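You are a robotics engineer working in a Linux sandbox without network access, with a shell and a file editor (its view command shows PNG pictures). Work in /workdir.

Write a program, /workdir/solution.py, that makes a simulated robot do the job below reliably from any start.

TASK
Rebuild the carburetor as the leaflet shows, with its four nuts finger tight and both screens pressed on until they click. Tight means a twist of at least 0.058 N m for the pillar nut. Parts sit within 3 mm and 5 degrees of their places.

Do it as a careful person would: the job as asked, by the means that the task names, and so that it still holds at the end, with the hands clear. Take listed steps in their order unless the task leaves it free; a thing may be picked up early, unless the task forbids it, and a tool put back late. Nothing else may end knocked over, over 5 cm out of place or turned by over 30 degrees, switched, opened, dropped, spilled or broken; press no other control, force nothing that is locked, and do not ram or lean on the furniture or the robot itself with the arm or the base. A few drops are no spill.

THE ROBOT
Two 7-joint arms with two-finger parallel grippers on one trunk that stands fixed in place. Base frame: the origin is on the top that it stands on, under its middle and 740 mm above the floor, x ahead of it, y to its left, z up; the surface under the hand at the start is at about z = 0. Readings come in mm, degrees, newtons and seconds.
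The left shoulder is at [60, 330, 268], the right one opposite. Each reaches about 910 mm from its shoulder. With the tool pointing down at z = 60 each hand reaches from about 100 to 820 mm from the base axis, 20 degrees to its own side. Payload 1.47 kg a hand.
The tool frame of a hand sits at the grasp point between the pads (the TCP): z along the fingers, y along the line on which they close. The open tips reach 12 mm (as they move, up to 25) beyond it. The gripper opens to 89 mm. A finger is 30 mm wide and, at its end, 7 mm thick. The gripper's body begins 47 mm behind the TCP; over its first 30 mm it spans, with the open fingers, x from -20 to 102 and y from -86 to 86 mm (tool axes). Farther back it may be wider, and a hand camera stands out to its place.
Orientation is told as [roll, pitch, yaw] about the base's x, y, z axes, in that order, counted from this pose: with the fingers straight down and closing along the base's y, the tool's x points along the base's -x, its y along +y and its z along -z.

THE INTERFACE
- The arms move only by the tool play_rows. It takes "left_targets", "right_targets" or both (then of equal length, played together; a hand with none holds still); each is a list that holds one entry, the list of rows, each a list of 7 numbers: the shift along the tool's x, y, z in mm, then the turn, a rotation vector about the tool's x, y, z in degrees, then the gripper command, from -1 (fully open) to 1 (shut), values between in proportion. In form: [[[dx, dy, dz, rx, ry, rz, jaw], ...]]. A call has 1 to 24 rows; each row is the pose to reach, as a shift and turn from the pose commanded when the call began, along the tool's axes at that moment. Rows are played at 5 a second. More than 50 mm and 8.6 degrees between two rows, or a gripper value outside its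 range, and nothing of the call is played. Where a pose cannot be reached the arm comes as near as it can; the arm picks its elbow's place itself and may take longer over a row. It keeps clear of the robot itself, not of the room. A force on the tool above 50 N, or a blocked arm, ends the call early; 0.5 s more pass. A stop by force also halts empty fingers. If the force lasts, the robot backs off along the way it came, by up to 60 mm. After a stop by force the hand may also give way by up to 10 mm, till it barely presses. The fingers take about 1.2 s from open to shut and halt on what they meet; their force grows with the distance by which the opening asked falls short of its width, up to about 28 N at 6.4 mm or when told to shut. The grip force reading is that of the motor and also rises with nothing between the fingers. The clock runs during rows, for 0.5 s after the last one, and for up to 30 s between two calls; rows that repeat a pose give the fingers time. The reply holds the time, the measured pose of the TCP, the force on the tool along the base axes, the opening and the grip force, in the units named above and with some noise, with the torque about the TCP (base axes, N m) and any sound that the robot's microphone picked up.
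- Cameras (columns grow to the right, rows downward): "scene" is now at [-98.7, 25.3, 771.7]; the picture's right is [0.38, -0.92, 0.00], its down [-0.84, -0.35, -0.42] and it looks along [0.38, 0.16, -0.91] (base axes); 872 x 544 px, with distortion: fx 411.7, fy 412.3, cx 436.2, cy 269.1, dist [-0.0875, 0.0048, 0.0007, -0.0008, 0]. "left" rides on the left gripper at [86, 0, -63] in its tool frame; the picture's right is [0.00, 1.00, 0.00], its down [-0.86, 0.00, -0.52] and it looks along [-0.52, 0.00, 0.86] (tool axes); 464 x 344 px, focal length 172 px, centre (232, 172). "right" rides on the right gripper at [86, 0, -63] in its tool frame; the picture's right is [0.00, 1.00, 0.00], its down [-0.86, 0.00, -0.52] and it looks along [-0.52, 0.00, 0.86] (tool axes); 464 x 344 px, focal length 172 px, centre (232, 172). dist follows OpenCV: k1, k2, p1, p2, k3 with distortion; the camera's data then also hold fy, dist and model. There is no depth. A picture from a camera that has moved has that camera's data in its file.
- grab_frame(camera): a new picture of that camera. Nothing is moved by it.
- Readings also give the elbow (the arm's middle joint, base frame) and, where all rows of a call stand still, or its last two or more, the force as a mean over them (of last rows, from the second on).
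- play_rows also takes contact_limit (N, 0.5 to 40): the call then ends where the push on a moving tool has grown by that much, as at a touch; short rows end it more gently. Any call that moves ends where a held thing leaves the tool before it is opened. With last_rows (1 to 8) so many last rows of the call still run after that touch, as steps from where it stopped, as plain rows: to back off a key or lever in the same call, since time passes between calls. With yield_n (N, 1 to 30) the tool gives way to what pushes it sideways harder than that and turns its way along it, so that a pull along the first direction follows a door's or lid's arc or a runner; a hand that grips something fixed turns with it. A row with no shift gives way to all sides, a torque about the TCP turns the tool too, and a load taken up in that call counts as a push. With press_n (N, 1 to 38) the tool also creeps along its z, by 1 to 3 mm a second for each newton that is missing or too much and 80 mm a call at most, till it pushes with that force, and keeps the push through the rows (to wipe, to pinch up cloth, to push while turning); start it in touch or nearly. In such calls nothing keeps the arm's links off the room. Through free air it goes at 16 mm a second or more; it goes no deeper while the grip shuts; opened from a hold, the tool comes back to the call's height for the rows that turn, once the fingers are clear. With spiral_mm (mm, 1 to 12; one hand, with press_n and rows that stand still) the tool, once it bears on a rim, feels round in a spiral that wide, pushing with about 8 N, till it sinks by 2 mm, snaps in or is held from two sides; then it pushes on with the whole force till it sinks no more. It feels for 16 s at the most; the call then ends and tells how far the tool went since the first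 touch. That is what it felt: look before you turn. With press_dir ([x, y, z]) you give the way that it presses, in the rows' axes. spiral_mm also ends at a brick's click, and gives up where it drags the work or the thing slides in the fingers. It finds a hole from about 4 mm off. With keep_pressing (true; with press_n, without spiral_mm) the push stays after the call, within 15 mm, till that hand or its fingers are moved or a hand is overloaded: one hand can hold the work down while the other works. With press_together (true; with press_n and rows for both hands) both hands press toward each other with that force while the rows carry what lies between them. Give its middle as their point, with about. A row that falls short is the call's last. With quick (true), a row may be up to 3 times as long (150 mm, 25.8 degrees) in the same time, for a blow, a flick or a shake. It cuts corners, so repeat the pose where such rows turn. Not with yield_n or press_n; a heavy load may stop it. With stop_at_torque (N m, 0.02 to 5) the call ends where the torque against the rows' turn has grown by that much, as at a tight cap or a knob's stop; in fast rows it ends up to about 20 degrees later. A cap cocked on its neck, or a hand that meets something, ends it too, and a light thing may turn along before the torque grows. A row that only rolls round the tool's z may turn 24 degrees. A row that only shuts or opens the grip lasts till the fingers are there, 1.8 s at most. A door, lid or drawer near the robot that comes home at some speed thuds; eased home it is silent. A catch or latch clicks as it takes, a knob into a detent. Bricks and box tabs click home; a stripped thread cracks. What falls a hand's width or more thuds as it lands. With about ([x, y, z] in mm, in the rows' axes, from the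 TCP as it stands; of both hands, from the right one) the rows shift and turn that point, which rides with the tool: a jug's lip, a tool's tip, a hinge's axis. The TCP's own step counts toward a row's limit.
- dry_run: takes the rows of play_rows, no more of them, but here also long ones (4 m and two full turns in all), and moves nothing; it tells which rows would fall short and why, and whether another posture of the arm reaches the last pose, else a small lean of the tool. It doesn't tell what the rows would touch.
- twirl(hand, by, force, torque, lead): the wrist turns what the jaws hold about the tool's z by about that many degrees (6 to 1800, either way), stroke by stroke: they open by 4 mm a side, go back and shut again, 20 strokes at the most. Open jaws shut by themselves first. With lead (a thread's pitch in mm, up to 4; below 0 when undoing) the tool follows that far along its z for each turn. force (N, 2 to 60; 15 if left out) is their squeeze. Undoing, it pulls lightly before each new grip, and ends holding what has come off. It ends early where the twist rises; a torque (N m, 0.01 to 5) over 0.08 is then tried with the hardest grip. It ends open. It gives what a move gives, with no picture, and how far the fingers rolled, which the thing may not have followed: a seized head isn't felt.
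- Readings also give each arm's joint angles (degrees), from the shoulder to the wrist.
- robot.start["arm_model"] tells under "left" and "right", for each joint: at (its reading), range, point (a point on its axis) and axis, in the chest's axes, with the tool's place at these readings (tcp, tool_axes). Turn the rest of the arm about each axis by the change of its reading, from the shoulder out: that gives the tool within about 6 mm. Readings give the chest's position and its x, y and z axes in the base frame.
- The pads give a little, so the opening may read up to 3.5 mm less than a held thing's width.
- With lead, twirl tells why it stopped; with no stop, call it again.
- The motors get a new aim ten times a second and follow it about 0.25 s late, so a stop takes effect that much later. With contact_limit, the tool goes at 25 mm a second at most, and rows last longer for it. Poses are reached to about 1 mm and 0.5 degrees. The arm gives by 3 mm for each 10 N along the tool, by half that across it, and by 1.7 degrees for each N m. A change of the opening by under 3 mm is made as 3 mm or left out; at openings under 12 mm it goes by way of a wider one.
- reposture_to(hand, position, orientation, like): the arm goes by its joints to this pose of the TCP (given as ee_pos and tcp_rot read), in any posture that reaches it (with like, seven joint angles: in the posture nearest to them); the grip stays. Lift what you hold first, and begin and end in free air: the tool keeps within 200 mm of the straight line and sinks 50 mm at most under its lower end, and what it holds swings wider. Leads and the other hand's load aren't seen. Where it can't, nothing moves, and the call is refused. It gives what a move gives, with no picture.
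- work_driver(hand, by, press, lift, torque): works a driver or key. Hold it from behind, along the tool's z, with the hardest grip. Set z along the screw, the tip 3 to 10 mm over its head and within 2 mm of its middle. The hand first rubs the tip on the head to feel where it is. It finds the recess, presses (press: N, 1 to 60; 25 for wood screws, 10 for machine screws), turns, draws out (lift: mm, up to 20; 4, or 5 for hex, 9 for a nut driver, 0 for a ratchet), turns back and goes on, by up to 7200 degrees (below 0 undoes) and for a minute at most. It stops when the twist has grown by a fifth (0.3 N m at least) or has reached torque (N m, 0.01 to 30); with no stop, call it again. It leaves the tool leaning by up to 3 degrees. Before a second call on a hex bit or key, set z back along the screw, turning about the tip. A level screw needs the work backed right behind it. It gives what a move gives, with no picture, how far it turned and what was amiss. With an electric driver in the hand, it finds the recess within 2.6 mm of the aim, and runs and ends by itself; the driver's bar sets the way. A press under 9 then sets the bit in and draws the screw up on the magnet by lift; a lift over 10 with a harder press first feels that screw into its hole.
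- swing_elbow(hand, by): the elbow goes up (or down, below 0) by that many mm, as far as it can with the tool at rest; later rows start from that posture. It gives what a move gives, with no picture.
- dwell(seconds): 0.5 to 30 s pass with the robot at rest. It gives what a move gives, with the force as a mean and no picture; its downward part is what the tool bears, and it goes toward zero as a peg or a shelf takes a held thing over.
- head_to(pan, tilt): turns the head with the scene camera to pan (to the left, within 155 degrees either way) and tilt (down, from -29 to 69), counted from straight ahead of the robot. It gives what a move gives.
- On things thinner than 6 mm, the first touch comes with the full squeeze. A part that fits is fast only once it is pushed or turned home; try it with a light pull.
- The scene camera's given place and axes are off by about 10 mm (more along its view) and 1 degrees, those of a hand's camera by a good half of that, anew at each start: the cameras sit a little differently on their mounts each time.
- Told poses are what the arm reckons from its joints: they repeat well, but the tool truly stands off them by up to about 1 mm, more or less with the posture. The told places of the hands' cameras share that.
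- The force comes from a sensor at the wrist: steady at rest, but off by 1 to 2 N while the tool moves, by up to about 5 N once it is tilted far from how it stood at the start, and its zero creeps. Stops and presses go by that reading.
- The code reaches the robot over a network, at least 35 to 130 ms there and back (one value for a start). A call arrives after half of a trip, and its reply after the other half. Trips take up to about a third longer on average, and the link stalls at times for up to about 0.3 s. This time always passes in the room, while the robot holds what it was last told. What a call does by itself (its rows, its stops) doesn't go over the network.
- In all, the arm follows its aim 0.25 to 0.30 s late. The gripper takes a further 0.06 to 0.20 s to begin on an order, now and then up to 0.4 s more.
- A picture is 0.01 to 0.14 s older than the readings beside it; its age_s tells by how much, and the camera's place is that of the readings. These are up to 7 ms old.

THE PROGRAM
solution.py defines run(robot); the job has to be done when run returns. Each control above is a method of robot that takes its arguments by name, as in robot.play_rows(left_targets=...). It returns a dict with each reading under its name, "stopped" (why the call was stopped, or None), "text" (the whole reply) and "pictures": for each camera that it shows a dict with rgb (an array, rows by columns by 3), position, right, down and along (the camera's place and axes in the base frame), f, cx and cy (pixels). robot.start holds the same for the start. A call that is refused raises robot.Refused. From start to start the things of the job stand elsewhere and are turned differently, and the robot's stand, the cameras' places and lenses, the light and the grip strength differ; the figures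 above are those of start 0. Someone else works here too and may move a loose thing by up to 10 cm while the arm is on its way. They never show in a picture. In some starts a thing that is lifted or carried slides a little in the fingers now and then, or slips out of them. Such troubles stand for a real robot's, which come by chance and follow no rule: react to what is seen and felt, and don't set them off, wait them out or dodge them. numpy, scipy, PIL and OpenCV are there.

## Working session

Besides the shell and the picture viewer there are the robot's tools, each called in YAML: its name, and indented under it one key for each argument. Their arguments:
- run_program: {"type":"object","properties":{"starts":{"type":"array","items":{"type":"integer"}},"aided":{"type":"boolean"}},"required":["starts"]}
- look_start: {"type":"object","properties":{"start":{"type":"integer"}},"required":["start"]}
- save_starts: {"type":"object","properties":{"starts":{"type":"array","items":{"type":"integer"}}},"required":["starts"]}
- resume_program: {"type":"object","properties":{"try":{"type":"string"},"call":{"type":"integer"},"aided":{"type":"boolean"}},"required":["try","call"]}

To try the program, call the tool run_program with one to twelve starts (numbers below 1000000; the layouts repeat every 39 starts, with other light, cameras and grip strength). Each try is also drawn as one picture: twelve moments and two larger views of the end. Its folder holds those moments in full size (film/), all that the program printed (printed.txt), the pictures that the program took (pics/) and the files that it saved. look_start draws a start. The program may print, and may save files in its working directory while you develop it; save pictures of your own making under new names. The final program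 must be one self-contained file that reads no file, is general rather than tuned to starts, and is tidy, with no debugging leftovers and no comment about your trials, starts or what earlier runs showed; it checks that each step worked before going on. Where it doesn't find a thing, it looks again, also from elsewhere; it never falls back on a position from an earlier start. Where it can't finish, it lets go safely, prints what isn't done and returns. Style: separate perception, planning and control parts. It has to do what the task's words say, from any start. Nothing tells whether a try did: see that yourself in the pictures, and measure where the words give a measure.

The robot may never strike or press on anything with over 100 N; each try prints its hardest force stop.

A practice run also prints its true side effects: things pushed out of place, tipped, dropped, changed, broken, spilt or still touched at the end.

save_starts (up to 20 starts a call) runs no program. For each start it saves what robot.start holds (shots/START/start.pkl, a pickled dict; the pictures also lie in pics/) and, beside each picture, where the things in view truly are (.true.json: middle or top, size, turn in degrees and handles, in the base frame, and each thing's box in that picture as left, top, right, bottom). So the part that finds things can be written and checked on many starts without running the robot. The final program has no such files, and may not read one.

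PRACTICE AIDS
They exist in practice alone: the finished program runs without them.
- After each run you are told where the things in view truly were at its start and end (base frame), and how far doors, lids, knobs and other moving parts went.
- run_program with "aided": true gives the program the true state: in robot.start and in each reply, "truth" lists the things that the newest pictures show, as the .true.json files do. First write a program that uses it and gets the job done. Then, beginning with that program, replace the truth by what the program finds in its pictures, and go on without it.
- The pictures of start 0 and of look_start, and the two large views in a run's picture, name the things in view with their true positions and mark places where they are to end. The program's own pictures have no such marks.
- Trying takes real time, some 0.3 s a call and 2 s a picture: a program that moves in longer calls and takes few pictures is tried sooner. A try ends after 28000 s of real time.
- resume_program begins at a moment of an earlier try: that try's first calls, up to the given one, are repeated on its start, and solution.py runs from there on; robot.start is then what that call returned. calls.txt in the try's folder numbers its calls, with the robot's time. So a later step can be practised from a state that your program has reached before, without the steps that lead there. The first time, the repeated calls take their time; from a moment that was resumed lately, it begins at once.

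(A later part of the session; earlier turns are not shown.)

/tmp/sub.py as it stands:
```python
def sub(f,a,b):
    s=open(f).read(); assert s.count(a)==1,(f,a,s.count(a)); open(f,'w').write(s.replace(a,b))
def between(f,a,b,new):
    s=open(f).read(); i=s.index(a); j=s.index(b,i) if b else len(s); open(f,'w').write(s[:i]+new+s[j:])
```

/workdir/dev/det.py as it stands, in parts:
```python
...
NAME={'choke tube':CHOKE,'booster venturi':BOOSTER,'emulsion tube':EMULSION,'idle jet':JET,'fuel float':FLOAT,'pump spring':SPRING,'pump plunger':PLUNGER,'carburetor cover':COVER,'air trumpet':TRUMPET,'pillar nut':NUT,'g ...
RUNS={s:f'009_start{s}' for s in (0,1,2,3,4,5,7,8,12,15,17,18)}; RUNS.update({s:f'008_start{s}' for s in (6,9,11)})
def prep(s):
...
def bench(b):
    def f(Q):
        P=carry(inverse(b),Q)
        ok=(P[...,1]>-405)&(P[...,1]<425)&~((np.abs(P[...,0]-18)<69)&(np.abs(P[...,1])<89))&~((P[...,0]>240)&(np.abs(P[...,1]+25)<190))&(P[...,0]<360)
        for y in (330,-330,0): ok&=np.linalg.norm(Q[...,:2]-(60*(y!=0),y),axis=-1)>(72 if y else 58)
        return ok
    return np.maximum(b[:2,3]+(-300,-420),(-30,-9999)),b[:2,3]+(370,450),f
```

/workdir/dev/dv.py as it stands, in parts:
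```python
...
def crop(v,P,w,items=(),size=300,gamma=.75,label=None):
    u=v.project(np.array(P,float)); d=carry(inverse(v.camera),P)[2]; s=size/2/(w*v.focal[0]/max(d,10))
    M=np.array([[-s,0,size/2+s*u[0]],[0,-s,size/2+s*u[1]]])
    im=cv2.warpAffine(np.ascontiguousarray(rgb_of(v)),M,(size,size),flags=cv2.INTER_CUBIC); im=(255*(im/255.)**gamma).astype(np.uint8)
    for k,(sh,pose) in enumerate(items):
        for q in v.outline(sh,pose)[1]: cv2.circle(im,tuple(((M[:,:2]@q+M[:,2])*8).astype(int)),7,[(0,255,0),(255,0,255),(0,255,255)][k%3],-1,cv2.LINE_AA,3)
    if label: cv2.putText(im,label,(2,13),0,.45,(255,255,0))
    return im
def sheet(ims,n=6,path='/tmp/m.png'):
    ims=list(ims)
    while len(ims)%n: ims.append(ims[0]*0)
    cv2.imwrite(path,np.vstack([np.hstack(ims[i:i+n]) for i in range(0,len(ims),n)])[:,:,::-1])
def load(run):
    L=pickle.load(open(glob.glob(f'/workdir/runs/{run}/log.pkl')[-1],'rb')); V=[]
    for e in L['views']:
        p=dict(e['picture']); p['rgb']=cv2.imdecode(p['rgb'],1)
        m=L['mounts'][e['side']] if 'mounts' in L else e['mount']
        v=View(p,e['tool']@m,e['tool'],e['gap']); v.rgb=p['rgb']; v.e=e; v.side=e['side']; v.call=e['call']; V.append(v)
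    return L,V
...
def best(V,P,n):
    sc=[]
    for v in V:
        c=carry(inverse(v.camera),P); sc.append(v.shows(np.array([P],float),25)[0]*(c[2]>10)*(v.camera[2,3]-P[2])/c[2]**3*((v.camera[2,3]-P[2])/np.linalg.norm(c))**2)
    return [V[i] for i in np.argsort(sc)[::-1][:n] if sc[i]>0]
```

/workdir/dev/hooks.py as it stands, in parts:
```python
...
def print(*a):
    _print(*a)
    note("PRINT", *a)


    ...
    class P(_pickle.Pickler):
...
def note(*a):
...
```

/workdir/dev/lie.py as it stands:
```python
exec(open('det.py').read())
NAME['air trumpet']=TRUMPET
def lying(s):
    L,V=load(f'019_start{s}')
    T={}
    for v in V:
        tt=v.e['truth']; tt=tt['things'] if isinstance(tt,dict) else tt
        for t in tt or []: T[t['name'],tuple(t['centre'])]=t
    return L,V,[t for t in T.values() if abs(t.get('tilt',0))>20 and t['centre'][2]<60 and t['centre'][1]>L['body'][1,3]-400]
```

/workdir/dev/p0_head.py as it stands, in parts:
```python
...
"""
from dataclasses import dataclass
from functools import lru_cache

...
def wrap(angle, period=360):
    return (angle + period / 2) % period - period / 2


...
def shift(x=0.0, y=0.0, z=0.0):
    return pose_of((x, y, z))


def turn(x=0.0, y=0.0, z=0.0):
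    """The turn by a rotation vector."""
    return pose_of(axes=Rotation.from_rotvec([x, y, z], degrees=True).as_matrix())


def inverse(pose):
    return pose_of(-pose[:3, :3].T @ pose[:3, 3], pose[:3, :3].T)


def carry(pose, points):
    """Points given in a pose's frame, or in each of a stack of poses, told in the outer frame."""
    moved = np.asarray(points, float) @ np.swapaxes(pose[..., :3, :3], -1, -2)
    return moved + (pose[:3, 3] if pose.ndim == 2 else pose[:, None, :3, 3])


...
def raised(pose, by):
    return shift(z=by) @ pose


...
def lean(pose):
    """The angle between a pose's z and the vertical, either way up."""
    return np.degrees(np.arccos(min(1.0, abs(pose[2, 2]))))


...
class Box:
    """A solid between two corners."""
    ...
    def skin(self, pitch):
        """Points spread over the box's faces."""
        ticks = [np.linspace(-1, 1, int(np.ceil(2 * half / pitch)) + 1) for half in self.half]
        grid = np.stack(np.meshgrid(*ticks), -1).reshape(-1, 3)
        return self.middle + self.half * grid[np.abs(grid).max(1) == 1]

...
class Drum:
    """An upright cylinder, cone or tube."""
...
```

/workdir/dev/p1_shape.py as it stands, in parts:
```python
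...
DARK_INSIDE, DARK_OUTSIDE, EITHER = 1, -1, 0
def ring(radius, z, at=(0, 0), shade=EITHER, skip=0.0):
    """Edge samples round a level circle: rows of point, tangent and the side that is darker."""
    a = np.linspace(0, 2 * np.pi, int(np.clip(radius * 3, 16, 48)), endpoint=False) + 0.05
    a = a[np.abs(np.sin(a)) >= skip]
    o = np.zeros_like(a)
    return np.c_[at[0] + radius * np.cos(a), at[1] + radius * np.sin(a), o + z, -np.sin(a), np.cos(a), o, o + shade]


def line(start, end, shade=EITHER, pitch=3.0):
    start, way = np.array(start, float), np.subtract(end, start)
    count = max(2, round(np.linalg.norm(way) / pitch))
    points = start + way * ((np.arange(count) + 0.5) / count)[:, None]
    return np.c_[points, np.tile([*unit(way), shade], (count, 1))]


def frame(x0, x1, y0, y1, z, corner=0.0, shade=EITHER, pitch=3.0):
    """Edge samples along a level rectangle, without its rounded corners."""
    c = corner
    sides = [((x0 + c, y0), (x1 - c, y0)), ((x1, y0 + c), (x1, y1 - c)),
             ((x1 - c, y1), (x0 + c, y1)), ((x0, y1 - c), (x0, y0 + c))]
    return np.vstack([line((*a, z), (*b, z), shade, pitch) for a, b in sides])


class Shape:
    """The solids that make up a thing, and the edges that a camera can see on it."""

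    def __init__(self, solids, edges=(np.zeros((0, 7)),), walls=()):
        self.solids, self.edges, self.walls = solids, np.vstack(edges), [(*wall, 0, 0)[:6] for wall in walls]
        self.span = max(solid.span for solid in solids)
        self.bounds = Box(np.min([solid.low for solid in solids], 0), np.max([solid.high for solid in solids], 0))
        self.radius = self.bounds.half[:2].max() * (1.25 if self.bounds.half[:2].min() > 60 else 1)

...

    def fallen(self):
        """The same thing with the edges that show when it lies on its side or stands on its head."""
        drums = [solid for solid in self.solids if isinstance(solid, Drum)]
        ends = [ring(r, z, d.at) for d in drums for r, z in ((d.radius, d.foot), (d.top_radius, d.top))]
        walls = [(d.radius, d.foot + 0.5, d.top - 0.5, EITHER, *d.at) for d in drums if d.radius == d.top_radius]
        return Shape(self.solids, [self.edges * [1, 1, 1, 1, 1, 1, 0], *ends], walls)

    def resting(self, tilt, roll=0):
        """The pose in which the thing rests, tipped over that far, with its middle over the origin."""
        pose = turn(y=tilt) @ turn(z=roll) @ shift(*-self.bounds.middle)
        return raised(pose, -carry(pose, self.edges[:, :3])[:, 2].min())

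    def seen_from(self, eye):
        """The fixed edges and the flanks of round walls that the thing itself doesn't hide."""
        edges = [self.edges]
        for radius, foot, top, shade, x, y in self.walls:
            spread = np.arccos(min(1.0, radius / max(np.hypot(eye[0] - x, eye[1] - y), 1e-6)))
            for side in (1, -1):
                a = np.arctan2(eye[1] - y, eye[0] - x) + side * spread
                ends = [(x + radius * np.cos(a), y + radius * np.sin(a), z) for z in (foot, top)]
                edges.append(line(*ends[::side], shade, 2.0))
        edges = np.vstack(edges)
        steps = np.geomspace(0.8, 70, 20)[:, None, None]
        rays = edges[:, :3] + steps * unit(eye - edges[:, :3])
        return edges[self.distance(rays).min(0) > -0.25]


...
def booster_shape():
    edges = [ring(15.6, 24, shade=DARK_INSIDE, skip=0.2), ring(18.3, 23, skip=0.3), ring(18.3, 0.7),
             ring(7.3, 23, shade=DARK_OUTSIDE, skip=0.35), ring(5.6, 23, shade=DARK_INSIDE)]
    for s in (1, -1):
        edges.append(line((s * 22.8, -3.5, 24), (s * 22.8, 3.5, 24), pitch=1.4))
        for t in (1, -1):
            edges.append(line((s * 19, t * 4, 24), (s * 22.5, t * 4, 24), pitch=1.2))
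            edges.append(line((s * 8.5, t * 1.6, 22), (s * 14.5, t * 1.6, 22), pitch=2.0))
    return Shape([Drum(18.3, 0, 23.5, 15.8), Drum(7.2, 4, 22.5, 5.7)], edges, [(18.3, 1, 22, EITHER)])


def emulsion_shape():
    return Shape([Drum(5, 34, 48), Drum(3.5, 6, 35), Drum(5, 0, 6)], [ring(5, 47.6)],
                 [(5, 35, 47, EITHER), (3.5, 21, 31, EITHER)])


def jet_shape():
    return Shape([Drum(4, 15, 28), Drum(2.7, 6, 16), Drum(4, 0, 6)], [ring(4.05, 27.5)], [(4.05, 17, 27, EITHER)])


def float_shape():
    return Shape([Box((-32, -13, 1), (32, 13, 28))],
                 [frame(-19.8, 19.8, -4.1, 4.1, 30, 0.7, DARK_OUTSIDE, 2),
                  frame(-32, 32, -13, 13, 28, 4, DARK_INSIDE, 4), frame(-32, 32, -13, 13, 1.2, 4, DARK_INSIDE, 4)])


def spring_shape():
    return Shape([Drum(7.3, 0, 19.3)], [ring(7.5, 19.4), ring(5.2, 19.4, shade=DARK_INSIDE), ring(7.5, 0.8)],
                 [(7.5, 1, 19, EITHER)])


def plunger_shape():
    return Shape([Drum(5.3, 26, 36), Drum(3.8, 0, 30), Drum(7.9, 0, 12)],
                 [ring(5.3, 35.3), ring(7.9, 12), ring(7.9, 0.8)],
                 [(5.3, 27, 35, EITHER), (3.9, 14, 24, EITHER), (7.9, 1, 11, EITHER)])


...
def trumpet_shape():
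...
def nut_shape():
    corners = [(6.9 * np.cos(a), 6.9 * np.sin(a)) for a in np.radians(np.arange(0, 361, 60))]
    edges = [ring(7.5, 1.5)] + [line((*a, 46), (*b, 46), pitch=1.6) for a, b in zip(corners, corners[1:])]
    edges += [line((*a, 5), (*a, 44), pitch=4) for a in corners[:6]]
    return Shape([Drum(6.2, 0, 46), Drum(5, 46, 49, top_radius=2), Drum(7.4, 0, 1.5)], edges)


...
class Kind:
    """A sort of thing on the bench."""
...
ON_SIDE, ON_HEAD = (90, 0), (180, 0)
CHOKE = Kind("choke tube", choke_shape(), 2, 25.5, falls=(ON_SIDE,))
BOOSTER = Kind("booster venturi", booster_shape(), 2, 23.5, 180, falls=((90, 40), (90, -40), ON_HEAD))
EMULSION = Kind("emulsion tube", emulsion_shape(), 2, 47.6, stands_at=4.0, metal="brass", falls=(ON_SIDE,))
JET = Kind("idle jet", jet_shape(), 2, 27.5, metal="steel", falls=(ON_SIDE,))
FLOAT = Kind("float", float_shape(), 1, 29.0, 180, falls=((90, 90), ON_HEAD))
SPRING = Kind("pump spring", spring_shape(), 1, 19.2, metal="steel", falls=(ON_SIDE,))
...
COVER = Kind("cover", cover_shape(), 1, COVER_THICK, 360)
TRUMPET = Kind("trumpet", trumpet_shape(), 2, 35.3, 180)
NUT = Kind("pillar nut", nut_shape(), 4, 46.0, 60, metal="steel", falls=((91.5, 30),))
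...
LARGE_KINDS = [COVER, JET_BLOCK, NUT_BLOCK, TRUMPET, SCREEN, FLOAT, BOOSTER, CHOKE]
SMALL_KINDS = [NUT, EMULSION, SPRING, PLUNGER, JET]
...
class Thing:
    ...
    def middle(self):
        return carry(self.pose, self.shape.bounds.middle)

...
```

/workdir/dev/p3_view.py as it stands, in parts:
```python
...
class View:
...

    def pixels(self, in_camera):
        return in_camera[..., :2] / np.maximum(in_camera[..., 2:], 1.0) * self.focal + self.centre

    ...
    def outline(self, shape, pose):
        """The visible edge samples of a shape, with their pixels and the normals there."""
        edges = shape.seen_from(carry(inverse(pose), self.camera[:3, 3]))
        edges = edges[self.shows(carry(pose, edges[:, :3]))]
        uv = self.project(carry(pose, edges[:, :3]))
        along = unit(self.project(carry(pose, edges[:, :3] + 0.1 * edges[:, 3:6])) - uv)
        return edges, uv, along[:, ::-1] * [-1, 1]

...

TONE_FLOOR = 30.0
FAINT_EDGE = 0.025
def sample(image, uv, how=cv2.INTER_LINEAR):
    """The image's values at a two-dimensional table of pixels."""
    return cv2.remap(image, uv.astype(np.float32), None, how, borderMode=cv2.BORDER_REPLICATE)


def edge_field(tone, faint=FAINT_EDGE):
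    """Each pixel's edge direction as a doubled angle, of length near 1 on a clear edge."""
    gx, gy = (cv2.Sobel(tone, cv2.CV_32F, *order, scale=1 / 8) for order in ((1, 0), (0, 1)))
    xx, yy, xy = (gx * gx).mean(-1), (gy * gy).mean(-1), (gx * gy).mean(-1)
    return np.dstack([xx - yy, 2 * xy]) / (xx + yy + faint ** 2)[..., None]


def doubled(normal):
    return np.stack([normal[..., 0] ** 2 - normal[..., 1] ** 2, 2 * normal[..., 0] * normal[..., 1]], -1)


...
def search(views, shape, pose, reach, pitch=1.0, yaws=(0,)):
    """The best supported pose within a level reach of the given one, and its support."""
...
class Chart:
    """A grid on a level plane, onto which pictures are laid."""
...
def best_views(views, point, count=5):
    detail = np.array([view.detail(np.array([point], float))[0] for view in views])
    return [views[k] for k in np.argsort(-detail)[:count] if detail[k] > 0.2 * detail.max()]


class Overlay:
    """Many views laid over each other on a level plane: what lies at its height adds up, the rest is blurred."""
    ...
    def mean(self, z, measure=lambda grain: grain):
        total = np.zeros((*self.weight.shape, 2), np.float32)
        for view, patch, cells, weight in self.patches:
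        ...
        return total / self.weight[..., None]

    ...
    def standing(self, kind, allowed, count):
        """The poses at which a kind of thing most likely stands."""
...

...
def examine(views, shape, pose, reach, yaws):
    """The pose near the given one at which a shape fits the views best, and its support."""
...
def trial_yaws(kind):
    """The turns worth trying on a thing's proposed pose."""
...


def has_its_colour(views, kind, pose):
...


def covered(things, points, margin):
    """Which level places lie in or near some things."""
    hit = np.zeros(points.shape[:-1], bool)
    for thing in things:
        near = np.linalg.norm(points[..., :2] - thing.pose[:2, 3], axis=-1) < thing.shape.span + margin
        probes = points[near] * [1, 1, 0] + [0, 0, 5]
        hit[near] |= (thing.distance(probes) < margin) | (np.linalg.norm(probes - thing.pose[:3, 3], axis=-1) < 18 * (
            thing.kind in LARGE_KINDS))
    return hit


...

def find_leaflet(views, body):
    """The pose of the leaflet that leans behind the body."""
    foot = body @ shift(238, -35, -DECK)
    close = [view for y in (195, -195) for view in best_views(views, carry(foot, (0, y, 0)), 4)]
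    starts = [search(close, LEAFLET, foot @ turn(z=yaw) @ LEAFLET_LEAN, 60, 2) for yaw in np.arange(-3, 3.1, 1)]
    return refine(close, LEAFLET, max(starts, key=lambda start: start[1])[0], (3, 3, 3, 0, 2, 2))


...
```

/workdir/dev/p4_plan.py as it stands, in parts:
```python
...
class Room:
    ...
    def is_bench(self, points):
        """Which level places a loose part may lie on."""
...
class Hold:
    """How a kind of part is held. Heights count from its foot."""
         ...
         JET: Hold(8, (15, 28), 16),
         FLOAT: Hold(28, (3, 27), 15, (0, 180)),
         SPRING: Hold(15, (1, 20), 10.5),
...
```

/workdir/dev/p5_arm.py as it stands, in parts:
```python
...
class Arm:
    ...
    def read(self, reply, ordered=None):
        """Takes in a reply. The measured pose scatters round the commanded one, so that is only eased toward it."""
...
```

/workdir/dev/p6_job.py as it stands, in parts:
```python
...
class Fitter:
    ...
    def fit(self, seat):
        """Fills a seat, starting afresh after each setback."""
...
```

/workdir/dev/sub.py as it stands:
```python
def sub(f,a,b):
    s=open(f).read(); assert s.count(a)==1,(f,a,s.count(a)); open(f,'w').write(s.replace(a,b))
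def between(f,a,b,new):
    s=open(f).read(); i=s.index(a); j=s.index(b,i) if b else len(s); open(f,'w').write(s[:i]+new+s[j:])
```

```bash
cd /workdir/dev; cat > /tmp/e.py <<'E'
exec(open('sub.py').read())
f='p1_shape.py'
between(f,'    def fallen(self):','    def seen_from','''    def fallen(self):
        """The same thing with the edges that show when it lies on its side or stands on its head."""
        solids, edges, walls = [], [], []
        for solid in self.solids:
            if isinstance(solid, Drum):
                solids.append(Drum(solid.radius, solid.foot, solid.top, 0, solid.top_radius, solid.at))
                edges += [ring(solid.radius, solid.foot, solid.at)[::2], ring(solid.top_radius, solid.top, solid.at)[::2]]
                if solid.radius == solid.top_radius:
                    walls += 2 * [(solid.radius, solid.foot + 0.5, solid.top - 0.5, EITHER, *solid.at)]
            else:
                solids.append(solid)
                corners = solid.skin(np.inf)
                edges += [line(a, b) for a in corners for b in corners if (a < b).sum() == 1 and (a <= b).all()]
        return Shape(solids, edges, walls)

    def resting(self, tilt, roll=0):
        """The pose in which the thing rests, tipped over that far, with its middle over the origin."""
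        pose = turn(y=tilt) @ turn(z=roll) @ shift(*-self.bounds.middle)
        return raised(pose, -carry(pose, self.edges[:, :3])[:, 2].min())

''')
sub(f,'return Shape([Drum(18.3, 0, 23.5, 15.8), Drum(7.2, 4, 22.5, 5.7)], edges, [(18.3, 1, 22, EITHER)])',
 '''tabs = [Box((s * 17, -3.5, 16), (s * 22.8, 3.5, 23.5)) for s in (1, -1)]
    return Shape([Drum(18.3, 0, 23.5, 15.8), Drum(7.2, 4, 22.5, 5.7), *tabs], edges, [(18.3, 1, 22, EITHER)])''')
sub(f,'Shape([Drum(5, 34, 48), Drum(3.5, 6, 35), Drum(5, 0, 6)]','Shape([Drum(5, 35, 48), Drum(3.5, 6, 35), Drum(4.6, 0, 6)]')
sub(f,'Shape([Drum(4, 15, 28), Drum(2.7, 6, 16), Drum(4, 0, 6)]','Shape([Drum(4, 16, 28), Drum(2.7, 6, 16), Drum(3.5, 0, 6)]')
between(f,'def float_shape','def spring_shape','''def float_shape():
    return Shape([Box((-32.3, -13.3, 0.7), (32.3, 13.3, 23.1)), Drum(2.5, 25, 34)],
                 [frame(-20, 20, -4.2, 4.2, 26.9, 0.7, DARK_OUTSIDE, 2), frame(-32.3, 32.3, -13.3, 13.3, 23.1, 4, DARK_INSIDE, 4),
                  frame(-32.3, 32.3, -13.3, 13.3, 2, 4, DARK_INSIDE, 4)])


''')
sub(f,'float_shape(), 1, 29.0,','float_shape(), 1, 25.0,')
sub(f,'Drum(3.8, 0, 30)','Drum(3.8, 12, 26)')
sub('p0_head.py','int(np.ceil(2 * half / pitch)) + 1)','max(2, int(np.ceil(2 * half / pitch)) + 1))')
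sub('p4_plan.py','Hold(28, (3, 27), 15, (0, 180))','Hold(28, (3, 23), 14, (0, 180))')
E
python3 - < /tmp/e.py; cat > /tmp/a.py <<'E'
exec(open('lie.py').read())
import copy
def flat(view,P,mm):
    size=int(mm*view.focal[0]/np.linalg.norm(view.camera[:3,3]-P))|1
    levels=np.clip((view.tone-3.4)*110,0,255).astype(np.uint8)
    d=((levels.astype(np.float32)-cv2.medianBlur(levels,size))**2).mean(-1)/110**2
    f=copy.copy(view); m=d/(d+.3**2); m=cv2.morphologyEx(m,cv2.MORPH_CLOSE,np.ones((3,3)))
    f.tone=np.dstack([m]*3); f.grain=edge_field(f.tone,0.12); f.rgb=(f.tone*255).astype(np.uint8); return f
ims=[]
for s in (4,12,7,15):
    L,V,TT=lying(s)
    near=[v for v in V if v.e['role']=='near']
    for t in TT:
        k=NAME[t['name']]; P=np.array(t['centre'],float)
        W0=best(near,P,3)
        if not W0 or P[0]<60: continue
        sh=k.shape.fallen(); out=[]
        for W in (W0,[flat(v,P,5*k.shape.bounds.half.min()+25) for v in W0]):
            res=[]
            for fall in (k.falls if k not in (BOOSTER,TRUMPET) else [(90,90)]):
                rest=sh.resting(*fall)
                p,sc=search(W,sh,shift(*P[:2])@rest,5,1.0,range(0,360,6))
                pv=shift(*carry(p,sh.bounds.middle))
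                for fl in (0,180):
                    q,sc=examine(W,sh,pv@turn(z=fl)@inverse(pv)@p,5,range(-6,7,2)); res.append((sc,fall,round(np.degrees(np.arctan2(q[1,2],q[0,2]))),q))
            res.sort(key=lambda r:-r[0])
            out.append([(round(float(r[0]),2),r[1][0],r[2]) for r in res[:3]]+[(carry(res[0][3],sh.bounds.middle)-P).round(1)])
            ims.append(crop(W[0],P,max(22,k.shape.bounds.half.max()*1.4),[(sh,res[0][3])],size=200))
        print(s,t['name'],*out)
sheet(ims,8)
E
python3 - < /tmp/a.py
```

```text
4 emulsion tube [(0.67, 90, 152), (0.61, 90, -27), array([-0.5,  0.5,  1.3])] [(0.24, 90, 150), (0.23, 90, -30), array([-0.1, -0.3,  0.3])]
4 idle jet [(0.42, 90, 130), (0.28, 90, -58), array([0.2, 0.6, 0.1])] [(0.19, 90, 128), (0.19, 90, -45), array([ 0.9,  1. , -0.5])]
4 idle jet [(0.38, 90, 95), (0.28, 90, -90), array([ 0.3, -0.2, -0.7])] [(0.18, 90, 95), (0.14, 90, -79), array([1.1, 0.1, 0.9])]
4 pump spring [(0.37, 90, -53), (0.37, 90, 127), array([ 0.8,  0.7, -0.5])] [(0.18, 90, 121), (0.17, 90, -61), array([-0.1, -0. , -0.7])]
4 air trumpet [(0.4, 90, -114), (0.17, 90, 63), array([0.3, 1.6, 0.1])] [(0.14, 90, -114), (0.06, 90, 54), array([ 0.7,  1.3, -1.2])]
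12 idle jet [(0.3, 90, -176), (0.16, 90, 5), array([ 1.9, -2.7,  0. ])] [(0.17, 90, -165), (0.15, 90, 23), array([ 1.6, -2. ,  0.6])]
12 fuel float [(0.53, 90, -38), (0.36, 180, 52), (0.36, 180, -128), array([ 2.2, -0.9, -0. ])] [(0.21, 90, -36), (0.15, 180, -132), (0.15, 180, 48), array([ 1.9, -1. , -0.8])]
7 booster venturi [(0.54, 90, -141), (0.46, 90, 39), array([ 1.3, -1.4, -0.3])] [(0.17, 90, 38), (0.17, 90, -142), array([ 2.8, -2.9, -0.6])]
7 idle jet [(0.46, 90, 37), (0.39, 90, -145), array([ 0.3, -0.8, -0.7])] [(0.22, 90, 38), (0.18, 90, -148), array([ 0.2, -0.3, -0.4])]
7 idle jet [(0.37, 90, -85), (0.32, 90, 98), array([-0. ,  0.1, -0.3])] [(0.21, 90, 89), (0.17, 90, -86), array([-0.2,  0.1, -0.1])]
7 pump spring [(0.41, 90, -90), (0.4, 90, 90), array([ 2.6, -1.6, -0.9])] [(0.22, 90, 5), (0.21, 90, -176), array([-0.1, -2.9,  0. ])]
7 pump plunger [(0.64, 96, -83), (0.39, 96, 106), array([ 0.5, -0.1,  0.9])] [(0.2, 96, -83), (0.15, 96, 87), array([ 1.1, -0.1, -0.2])]
15 emulsion tube [(0.65, 90, 138), (0.6, 90, -42), array([-0.5,  0.7, -0.2])] [(0.24, 90, 139), (0.22, 90, -48), array([-0. ,  1. , -0.4])]
15 idle jet [(0.39, 90, -69), (0.36, 90, 106), array([-0.5,  0.5,  0.3])] [(0.19, 90, 104), (0.16, 90, -68), array([ 2.8, -4.8,  0.5])]
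15 fuel float [(0.55, 90, 26), (0.37, 180, -64), (0.37, 180, 116), array([ 1.7,  0.4, -0.5])] [(0.21, 90, 28), (0.2, 180, 116), (0.2, 180, -64), array([-0.1,  1.2, -0.6])]
15 pump spring [(0.37, 90, 136), (0.37, 90, -46), array([ 1.9,  0.9, -0.2])] [(0.19, 90, -39), (0.18, 90, 141), array([ 2. ,  2.4, -0.5])]
15 pump plunger [(0.6, 96, 99), (0.36, 96, -77), array([-0.4,  0.7, -0. ])] [(0.26, 96, 100), (0.13, 96, -75), array([0. , 0.9, 0.5])]
```

View /tmp/m.png

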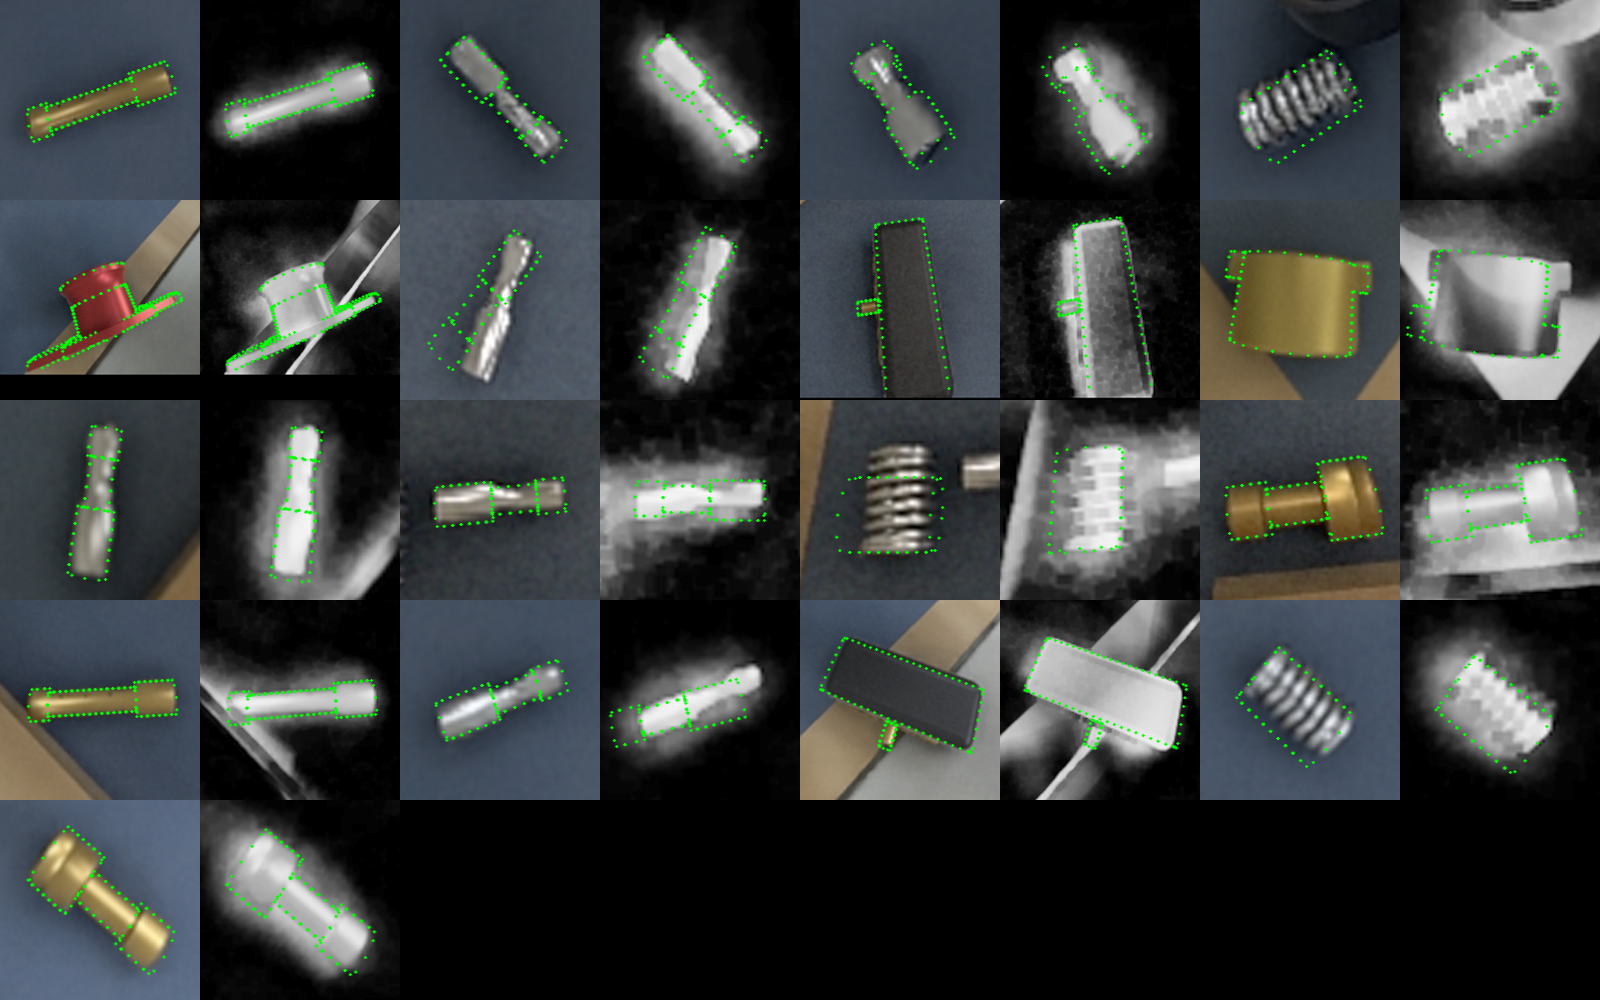

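```bash
cd /workdir/dev; cat > /tmp/e.py <<'E'
exec(open('sub.py').read())
f='p1_shape.py'
sub(f,'''    def __init__(self, solids, edges=(np.zeros((0, 7)),), walls=()):
        self.solids, self.edges, self.walls = solids, np.vstack(edges), [(*wall, 0, 0)[:6] for wall in walls]
''','''    def __init__(self, solids, edges=(np.zeros((0, 7)),), walls=(), ribs=()):
        self.solids, self.edges, self.ribs = solids, np.vstack(edges), ribs
        self.walls = [(*wall, 0, 0)[:6] for wall in walls]
''')
sub(f,'''    def fallen(self):
        """The same thing with the edges that show when it lies on its side or stands on its head."""
        solids, edges, walls = [], [], []
''','''    @cached_property
    def fallen(self):
        """The same thing with the edges that show when it lies on its side or stands on its head."""
        solids, edges, walls = [], list(self.ribs), []
''')
sub(f,'''                 [(7.5, 1, 19, EITHER)])''','''                 [(7.5, 1, 19, EITHER)], [ring(7.3, z) for z in np.arange(1.5, 19, 1.45)])''')
sub(f,'''    edges += [line((*a, 5), (*a, 44), pitch=4) for a in corners[:6]]
    return Shape([Drum(6.2, 0, 46), Drum(5, 46, 49, top_radius=2), Drum(7.4, 0, 1.5)], edges)''','''    ribs = [line((*a, 5), (*a, 44), pitch=4) for a in corners[:6]]
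    return Shape([Drum(6.2, 0, 46), Drum(5, 46, 49, top_radius=2), Drum(7.4, 0, 1.5)], edges + ribs, ribs=ribs)''')
sub(f,'falls=((90, 40), (90, -40), ON_HEAD))','falls=((90, 90), (90, 45), (90, 135), ON_HEAD))')
sub(f,'TRUMPET = Kind("trumpet", trumpet_shape(), 2, 35.3, 180)','TRUMPET = Kind("trumpet", trumpet_shape(), 2, 35.3, 180, falls=((90, 90), (90, 70), (90, 110), ON_HEAD))')
sub('p0_head.py','import lru_cache','import cached_property, lru_cache')
f='p3_view.py'
sub(f,'''def find_leaflet(''','''def recognise(views, kind, at, reach=6):
    """The support of a part of a kind whose middle is near a level place, and the part as it most likely rests."""
    fits = []
    for fall in (None, *kind.falls):
        shape = kind.shape.fallen if fall else kind.shape
        rest = shape.resting(*fall) if fall else shift(*-shape.bounds.middle[:2])
        yaws = range(0, 360 if fall else kind.period or 1, 6)
        pose, _ = search(views, shape, shift(*at) @ rest, reach, 1.5, yaws)
        pivot = shift(*carry(pose, shape.bounds.middle))
        for flip in (0, 180) if fall else (0,):
            turned = pivot @ turn(z=flip) @ inverse(pivot) @ pose
            fitted, score = examine(views, shape, turned, 5, range(-6, 7, 2) if len(yaws) > 1 else (0,))
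            if has_its_colour(views, kind, fitted):
                fits.append((score, Thing(shape, fitted, kind)))
    note("  recognise", kind.name, at, [(round(s, 2), round(lean(t.pose))) for s, t in fits])
    return max(fits, key=lambda fit: fit[0], default=(0.0, None))


def suspects(views, low, high, is_bench, kind, known):
    """Places between two corners where a part of a kind may stand or lie, with their support, best first."""
    overlay = Overlay(views, Chart(low, high, 1.25 if kind in SMALL_KINDS else 2.0))
    points = overlay.chart.points()
    free = is_bench(points) & ~covered(known, points, 2)
    trials = [(kind.shape, pose, trial_yaws(kind)) for pose in overlay.standing(kind, free, 5)]
    for fall in kind.falls:
        shape = kind.shape.fallen
        trials += [(shape, pose, range(-12, 13, 4)) for pose in overlay.lying(shape, shape.resting(*fall), free, 8)]
    fits = []
    for shape, pose, yaws in trials:
        close = best_views(views, carry(pose, shape.bounds.middle), 6)
        if close:
            pose, score = examine(close, shape, pose, 5, yaws)
            if has_its_colour(close, kind, pose):
                fits.append((score, carry(pose, shape.bounds.middle)[:2]))
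    places = []
    for score, at in sorted(fits, key=lambda fit: -fit[0]):
        if all(np.linalg.norm(at - other) > 12 for _, other in places):
            places.append((score, at))
    return places


def find_leaflet(''')
sub(f,'''        probes = points[near] * [1, 1, 0] + [0, 0, 5]
''','''        probes = points[near] * [1, 1, 0] + [0, 0, 5 if thing.upright else thing.middle[2]]
''')
E
python3 - < /tmp/e.py; cat > /tmp/a.py <<'E'
exec(open('lie.py').read())
K={k.name:k for k in LARGE_KINDS+SMALL_KINDS}
RUNS.update({100+s:f'019_start{s}' for s in (4,12,7,15)})
for s in (4,12,7,15):
    L,_,TT=lying(s); _,V,b=prep(100+s)
    for v in V: v.white=L['whites'][v.side]
    near=[v for v in V if v.e['role']=='near']; far=[v for v in V if v.e['role']=='far']
    known=[Thing(K[n].shape,p,K[n]) for n,p in pickle.load(open(f'/workdir/runs/019_start{s}/known.pkl','rb'))]
    T={}
    for v in V:
        tt=v.e['truth']; tt=tt['things'] if isinstance(tt,dict) else tt
        for t in tt or []: T[t['name'],tuple(t['centre'])]=t
    for t in TT:
        k=NAME[t['name']]; P=np.array(t['centre'],float); t0=time.time()
        others=[Thing(Shape([Drum(max(o['size'])/2-1,0,20)]),shift(*o['centre'][:2])) for o in T.values() if o is not T[t['name'],tuple(t['centre'])] and o['name'] in NAME and 'cover' not in o['name']]
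        S=suspects(far,P[:2]-200,P[:2]+200,bench(b)[2],k,known+others)
        print(s,t['name'],f'{time.time()-t0:.1f}s',[(round(float(sc),2),round(float(np.linalg.norm(at-P[:2])))) for sc,at in S[:5]])
        W=best(near,P,3)
        if W: t0=time.time(); sc,th=recognise(W,k,P[:2]+2); print('      ',(th.middle-P).round(1),round(np.degrees(np.arctan2(th.pose[1,2],th.pose[0,2]))),f'{time.time()-t0:.1f}s')
E
python3 - < /tmp/a.py | sed 's/np.float64//g'
```

```text
4 emulsion tube 2.4s [(0.66, 1), (0.11, 148)]
  recognise emulsion tube [ 384. -223.] [((0.67), 90), ((0.61), 90)]
       [-0.5  0.4  1.3] 152 0.6s
4 idle jet 1.7s [(0.39, 2), (0.32, 188), (0.29, 146), (0.28, 185), (0.26, 246)]
  recognise idle jet [ 313. -244.] [((0.01), 0), ((0.42), 90), ((0.31), 90)]
       [ 0.6  0.5 -0.2] 127 0.5s
4 idle jet 1.9s [(0.44, 1), (0.41, 213), (0.38, 144), (0.37, 166), (0.33, 191)]
  recognise idle jet [ 454. -285.] [((0.11), 0), ((0.36), 90), ((0.28), 90)]
       [ 0.1 -0.5 -0.7] 94 0.5s
4 pump spring 1.9s [(0.18, 158), (0.18, 194), (0.14, 5), (0.08, 19)]
  recognise pump spring [ 245. -167.] [((0.19), 0), ((0.17), 90), ((0.17), 90)]
       [3.5 4.9 1.5] 0 0.6s
4 air trumpet 16.2s [(0.28, 96), (0.28, 118), (0.27, 103), (0.26, 77), (0.22, 72)]
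  recognise trumpet [391. 434.] [((0.21), 0), ((0.4), 90), ((0.17), 90), ((0.32), 90), ((0.15), 90), ((0.38), 90), ((0.2), 90), ((0.17), 0), ((0.17), 0)]
       [ 0.9  1.5 -0.3] -114 3.7s
12 idle jet 1.8s [(0.39, 174), (0.38, 1), (0.37, 213), (0.36, 243), (0.32, 166)]
  recognise idle jet [381.  33.] [((0.2), 0), ((0.28), 90), ((0.19), 90)]
       [ 1.9 -2.6  0.1] -175 0.4s
12 fuel float 3.5s [(0.49, 10), (0.38, 184), (0.33, 79), (0.31, 68), (0.3, 225)]
  recognise float [345. -72.] [((0.33), 0), ((0.53), 90), ((0.29), 90), ((0.36), 0), ((0.36), 0)]
       [ 2.2 -0.9 -0. ] -38 1.3s
12 pump spring 1.5s [(0.49, 181), (0.33, 96), (0.31, 181), (0.18, 5), (0.17, 168)]
  recognise pump spring [ 53. -33.] [((0.2), 0), ((0.49), 90), ((0.49), 90)]
       [-6.3  1.2 -0.4] -1 0.6s
12 idle jet 1.7s [(0.46, 148), (0.46, 1), (0.41, 132), (0.41, 121), (0.4, 118)]
7 booster venturi 7.6s [(0.37, 8), (0.32, 181), (0.3, 186), (0.23, 159), (0.23, 173)]
  recognise booster venturi [468. 344.] [((0.25), 0), ((0.56), 90), ((0.48), 90), ((0.55), 90), ((0.49), 90), ((0.57), 90), ((0.45), 90), ((0.41), 0), ((0.41), 0)]
       [ 0.2  0.2 -0. ] -141 2.2s
7 idle jet 1.6s [(0.53, 0), (0.49, 145), (0.47, 109), (0.46, 168), (0.45, 87)]
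  recognise idle jet [432. 149.] [((0.08), 0), ((0.44), 90), ((0.39), 90)]
       [-0.3 -1.2 -0.5] 37 0.5s
7 idle jet 1.5s [(0.45, 208), (0.44, 226), (0.43, 143), (0.41, 194), (0.41, 1)]
  recognise idle jet [ 357. -349.] [((0.15), 0), ((0.37), 90), ((0.3), 90)]
       [ 0.   0.3 -0.3] -85 0.5s
7 pump spring 1.5s [(0.27, 4), (0.19, 75), (0.13, 51), (0.12, 232), (0.05, 61)]
  recognise pump spring [ 364. -376.] [((0.21), 0), ((0.28), 90), ((0.25), 90)]
       [-1.3 -1.1 -1.5] -171 0.5s
7 pump plunger 1.6s [(0.42, 199), (0.4, 169), (0.35, 145), (0.15, 212), (0.08, 142)]
  recognise pump plunger [ 389. -324.] [((0.63), 84), ((0.39), 84)]
       [ 0.5 -0.1  0.8] -83 0.6s
15 emulsion tube 3.4s [(0.61, 1), (0.58, 152), (0.57, 188), (0.57, 175), (0.56, 205)]
  recognise emulsion tube [453. 277.] [((0.65), 90), ((0.6), 90)]
       [-0.5  0.7 -0.2] 138 0.8s
15 idle jet 2.3s [(0.41, 2), (0.3, 165), (0.28, 143), (0.26, 146), (0.26, 96)]
  recognise idle jet [466. 100.] [((0.17), 0), ((0.4), 90), ((0.37), 90)]
       [ 0.2 -0.1 -0.2] -66 0.9s
15 fuel float 3.0s [(0.6, 1), (0.46, 89), (0.44, 70), (0.43, 105), (0.41, 89)]
  recognise float [367. 850.] [((0.31), 0), ((0.54), 90), ((0.25), 90), ((0.37), 0), ((0.37), 0)]
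       [ 1.7  0.4 -0.4] 26 1.2s
15 pump spring 1.8s [(0.25, 73), (0.24, 108), (0.24, 95), (0.22, 93), (0.21, 108)]
  recognise pump spring [367. 105.] [((0.3), 0), ((0.16), 90), ((0.15), 90)]
       [ 1.  -3.2  1.4] 0 0.6s
15 pump plunger 1.9s [(0.49, 1), (0.25, 214), (0.2, 86), (0.2, 118), (0.2, 129)]
  recognise pump plunger [260. 743.] [((0.07), 0), ((0.6), 84), ((0.36), 84)]
       [-0.4  0.6 -0.1] 99 0.5s
```

```bash
cd /workdir/dev; cat > /tmp/a.py <<'E'
exec(open('lie.py').read())
ims=[]
for s,yaw in ((15,136),(4,127),(7,5)):
    L,V,TT=lying(s); t=[t for t in TT if t['name']=='pump spring'][0]; P=np.array(t['centre'],float)
    W=best([v for v in V if v.e['role']=='near'],P,3); sh=SPRING.shape.fallen
    p=shift(*P[:2])@turn(z=yaw)@sh.resting(90)
    for v in W:
        e,uv,n=v.outline(sh,p); g=(sample(v.grain,uv[None])[0]*doubled(n)).sum(1); wall=np.abs(e[:,5])>.9
        print(s,len(e),wall.sum(),g[wall].mean(),g[~wall].mean(), g[~wall&(carry(p,e[:,:3])[:,2]>12)].mean())
        ims.append(crop(v,P,20,[(sh,p)]))
sheet(ims,5)
E
python3 - < /tmp/a.py
```

```text
15 209 36 0.3124910996390644 -0.04501825249050447 -0.0019532193146324533
15 209 36 0.2855137008107686 0.02485885575735429 0.12078151197806816
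15 218 36 0.3371917179877284 0.014864341843119338 -0.13490802706260369
4 209 36 0.1876267249160425 0.006151225058267582 0.008374026009478756
4 209 36 0.08971150960754921 -0.03774390506700287 -0.02633380454364527
4 209 36 0.39242856991822245 0.02728679197782882 -0.11816409003851612
7 209 36 0.18740614523358323 0.1874786484441518 0.38275500557433884
7 209 36 0.07081582771424144 0.1439621972189664 0.25155252089395697
7 210 36 -0.06355357686913257 0.23332242253899044 0.47323421400328547
```

View /tmp/m.png

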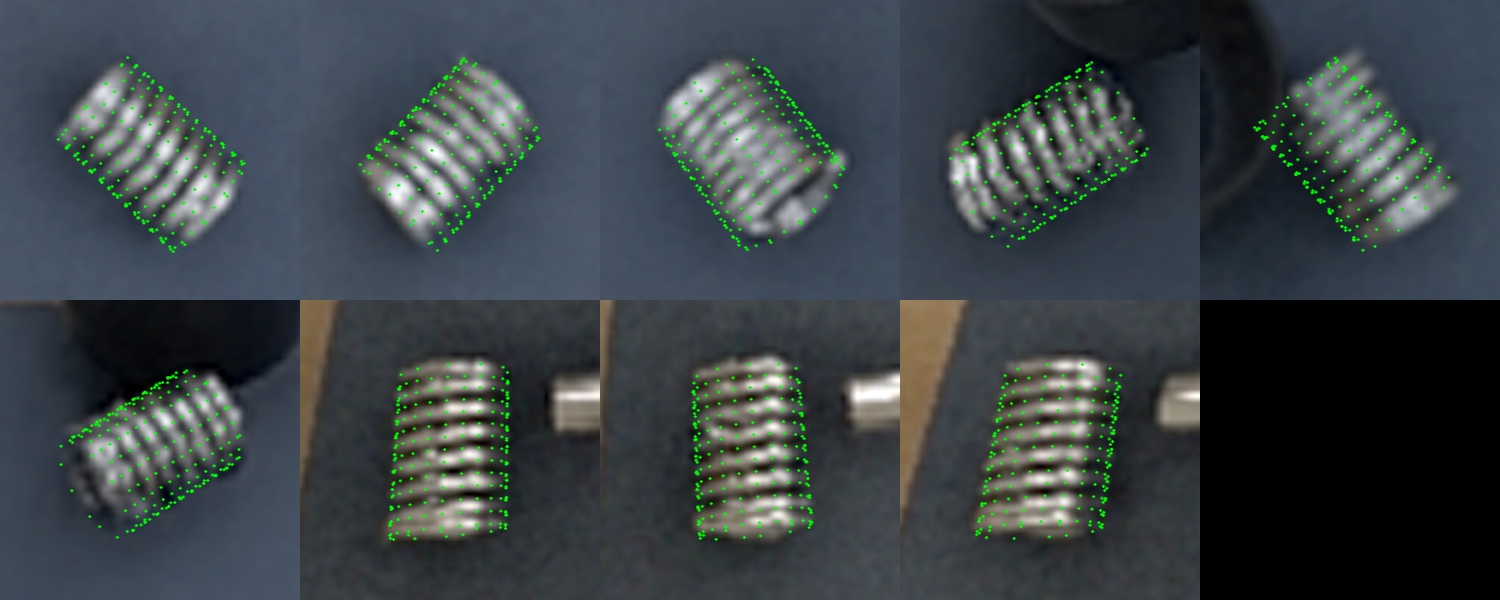

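```bash
cd /workdir/dev; cat > /tmp/a.py <<'E'
exec(open('lie.py').read())
import copy
D=[]
for s,yaw in ((15,136),(4,120),(7,5)):
    L,V,TT=lying(s); t=[t for t in TT if t['name']=='pump spring'][0]; P=np.array(t['centre'],float)
    D.append((s,yaw,P,best([v for v in V if v.e['role']=='near'],P,3)))
for blur in (0,1.0,1.5):
  for r in (7.3,6.8,6.3):
    sh=Shape([Drum(r,0,19.8)]).fallen; out=[]
    for s,yaw,P,W0 in D:
        W=[copy.copy(v) for v in W0]
        for v in W:
            if blur: v.tone=cv2.GaussianBlur(v.tone,(0,0),blur); v.grain=edge_field(v.tone)
        r0=raised(sh.resting(90),7.5-r)
        a=[examine(W,sh,shift(*P[:2])@turn(z=yaw+d)@r0,5,range(-12,13,3)) for d in (0,90)]
        out.append((round(float(a[0][1]),2),round(float(a[1][1]),2),round(float(wrap(np.degrees(np.arctan2(a[0][0][1,2],a[0][0][0,2]))-yaw,180))),(carry(a[0][0],sh.bounds.middle)-P)[:2].round().tolist(), round(float(examine(W,SPRING.shape,shift(*P[:2]),6,(0,))[1]),2)))
    print(blur,r,out)
E
python3 - < /tmp/a.py
```

```text
0 7.3 [(0.4, 0.22, 3, [-0.0, -1.0], 0.28), (0.39, 0.16, 6, [1.0, 1.0], 0.21), (0.33, 0.39, -2, [-0.0, -3.0], 0.19)]
0 6.8 [(0.4, 0.24, -1, [-1.0, -1.0], 0.28), (0.37, 0.18, -1, [1.0, 0.0], 0.21), (0.34, 0.34, -2, [-0.0, -2.0], 0.19)]
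0 6.3 [(0.47, 0.21, 4, [0.0, -0.0], 0.28), (0.38, 0.16, -3, [1.0, 1.0], 0.21), (0.32, 0.36, -1, [-0.0, -1.0], 0.19)]
1.0 7.3 [(0.52, 0.12, -2, [2.0, 2.0], 0.24), (0.46, 0.05, 0, [1.0, 1.0], 0.17), (0.53, 0.25, 2, [-0.0, -1.0], 0.25)]
1.0 6.8 [(0.5, 0.1, 3, [-0.0, -1.0], 0.24), (0.48, 0.07, 0, [1.0, 1.0], 0.17), (0.61, 0.26, -1, [-0.0, -0.0], 0.25)]
1.0 6.3 [(0.58, 0.09, 0, [-0.0, -0.0], 0.24), (0.48, 0.02, -2, [1.0, 1.0], 0.17), (0.63, 0.28, -2, [-0.0, -1.0], 0.25)]
1.5 7.3 [(0.52, 0.06, 0, [2.0, 2.0], 0.22), (0.54, 0.03, 0, [2.0, 1.0], 0.2), (0.49, 0.17, -4, [-0.0, 1.0], 0.21)]
1.5 6.8 [(0.49, 0.07, 1, [-1.0, -1.0], 0.22), (0.49, 0.04, -1, [1.0, 0.0], 0.2), (0.65, 0.2, -4, [-0.0, 0.0], 0.21)]
1.5 6.3 [(0.6, 0.04, 2, [-0.0, -1.0], 0.22), (0.54, 0.0, -5, [1.0, 0.0], 0.2), (0.72, 0.18, -2, [-0.0, -1.0], 0.21)]
```

```bash
cd /workdir/dev; cat > /tmp/e.py <<'E'
exec(open('sub.py').read())
f='p1_shape.py'
sub(f,'''walls=(), ribs=()):
        self.solids, self.edges, self.ribs = solids, np.vstack(edges), ribs
        self.walls = [(*wall, 0, 0)[:6] for wall in walls]
''','''walls=()):
        self.solids, self.edges, self.walls = solids, np.vstack(edges), [(*wall, 0, 0)[:6] for wall in walls]
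''')
sub(f,'[], list(self.ribs), []','[], [], []')
sub(f,''', [ring(7.3, z) for z in np.arange(1.5, 19, 1.45)])''',')')
sub(f,'Shape([Drum(7.3, 0, 19.3)]','Shape([Drum(6.6, 0, 19.6)]')
sub(f,'''    ribs = [line((*a, 5), (*a, 44), pitch=4) for a in corners[:6]]
''','''    edges += [line((*a, 5), (*a, 44), pitch=4) for a in corners[:6]]
''')
sub(f,'edges + ribs, ribs=ribs)','edges)')
f='p3_view.py'
sub(f,'''    def pixels(self, in_camera):''','''    @cached_property
    def softened(self):
        """The same view without its finest detail, such as the coils of a spring."""
        view = copy(self)
        view.tone = cv2.GaussianBlur(self.tone, (0, 0), SOFT)
        view.grain = edge_field(view.tone)
        return view

    def pixels(self, in_camera):''')
sub(f,'TONE_FLOOR = 30.0','SOFT = 1.1\nTONE_FLOOR = 30.0')
sub('p0_head.py','from dataclasses','from copy import copy\nfrom dataclasses')
E
python3 - < /tmp/e.py; cat > /tmp/a.py <<'E'
exec(open('lie.py').read())
def note(*a): print('   ',[(float(x),int(y)) for x,y in a[-1]],end='')
for s in (4,12,7,15):
    L,V,TT=lying(s)
    for v in V: v.white=L['whites'][v.side]
    near=[v for v in V if v.e['role']=='near']
    for t in TT:
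        k=NAME[t['name']]; P=np.array(t['centre'],float); W=best(near,P,3)
        if W and k in SMALL_KINDS:
            print(s,k.name,end='')
            for X in (W,[v.softened for v in W]):
                sc,th=recognise(X,k,P[:2]+2); print(round(np.degrees(np.arctan2(th.pose[1,2],th.pose[0,2]))),(th.middle-P)[:2].round(),end='')
            print()
E
python3 - < /tmp/a.py
```

```text
4 emulsion tube    [(0.67, 90), (0.61, 90)]152 [-0.  0.]    [(0.67, 90), (0.62, 90)]152 [-0.  0.]
4 idle jet    [(0.01, 0), (0.42, 90), (0.31, 90)]127 [1. 1.]    [(0.0, 0), (0.42, 90), (0.26, 90)]127 [1. 1.]
4 idle jet    [(0.11, 0), (0.36, 90), (0.28, 90)]94 [ 0. -0.]    [(0.1, 0), (0.39, 90), (0.27, 90)]95 [ 0. -0.]
4 pump spring    [(0.19, 0), (0.36, 90), (0.36, 90)]118 [2. 1.]    [(0.2, 0), (0.47, 90), (0.47, 90)]120 [1. 1.]
12 idle jet    [(0.2, 0), (0.28, 90), (0.19, 90)]-175 [ 2. -3.]    [(0.18, 0), (0.27, 90), (0.2, 90)]24 [0. 1.]
12 pump spring    [(0.19, 0), (0.52, 90), (0.52, 90)]5 [-3.  2.]    [(0.18, 0), (0.52, 90), (0.51, 90)]-174 [-3.  2.]
7 idle jet    [(0.08, 0), (0.44, 90), (0.39, 90)]37 [-0. -1.]    [(0.11, 0), (0.44, 90), (0.44, 90)]-144 [-1. -1.]
7 idle jet    [(0.15, 0), (0.37, 90), (0.3, 90)]-85 [0. 0.]    [(0.11, 0), (0.38, 90), (0.29, 90)]-87 [-1.  0.]
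7 pump spring    [(0.21, 0), (0.34, 90), (0.31, 90)]90 [3. 4.]    [(0.22, 0), (0.63, 90), (0.61, 90)]4 [-0. -1.]
7 pump plunger    [(0.63, 84), (0.39, 84)]-83 [ 0. -0.]    [(0.61, 84), (0.37, 84)]-83 [1. 0.]
15 emulsion tube    [(0.65, 90), (0.6, 90)]138 [-0.  1.]    [(0.64, 90), (0.62, 90)]138 [-1.  1.]
15 idle jet    [(0.17, 0), (0.4, 90), (0.37, 90)]-66 [ 0. -0.]    [(0.12, 0), (0.39, 90), (0.36, 90)]-67 [0. 0.]
15 pump spring    [(0.31, 0), (0.39, 90), (0.38, 90)]137 [-1. -1.]    [(0.24, 0), (0.55, 90), (0.55, 90)]139 [-0. -1.]
15 pump plunger    [(0.07, 0), (0.6, 84), (0.36, 84)]99 [-0.  1.]    [(0.56, 84), (0.38, 84)]99 [-1.  0.]
```

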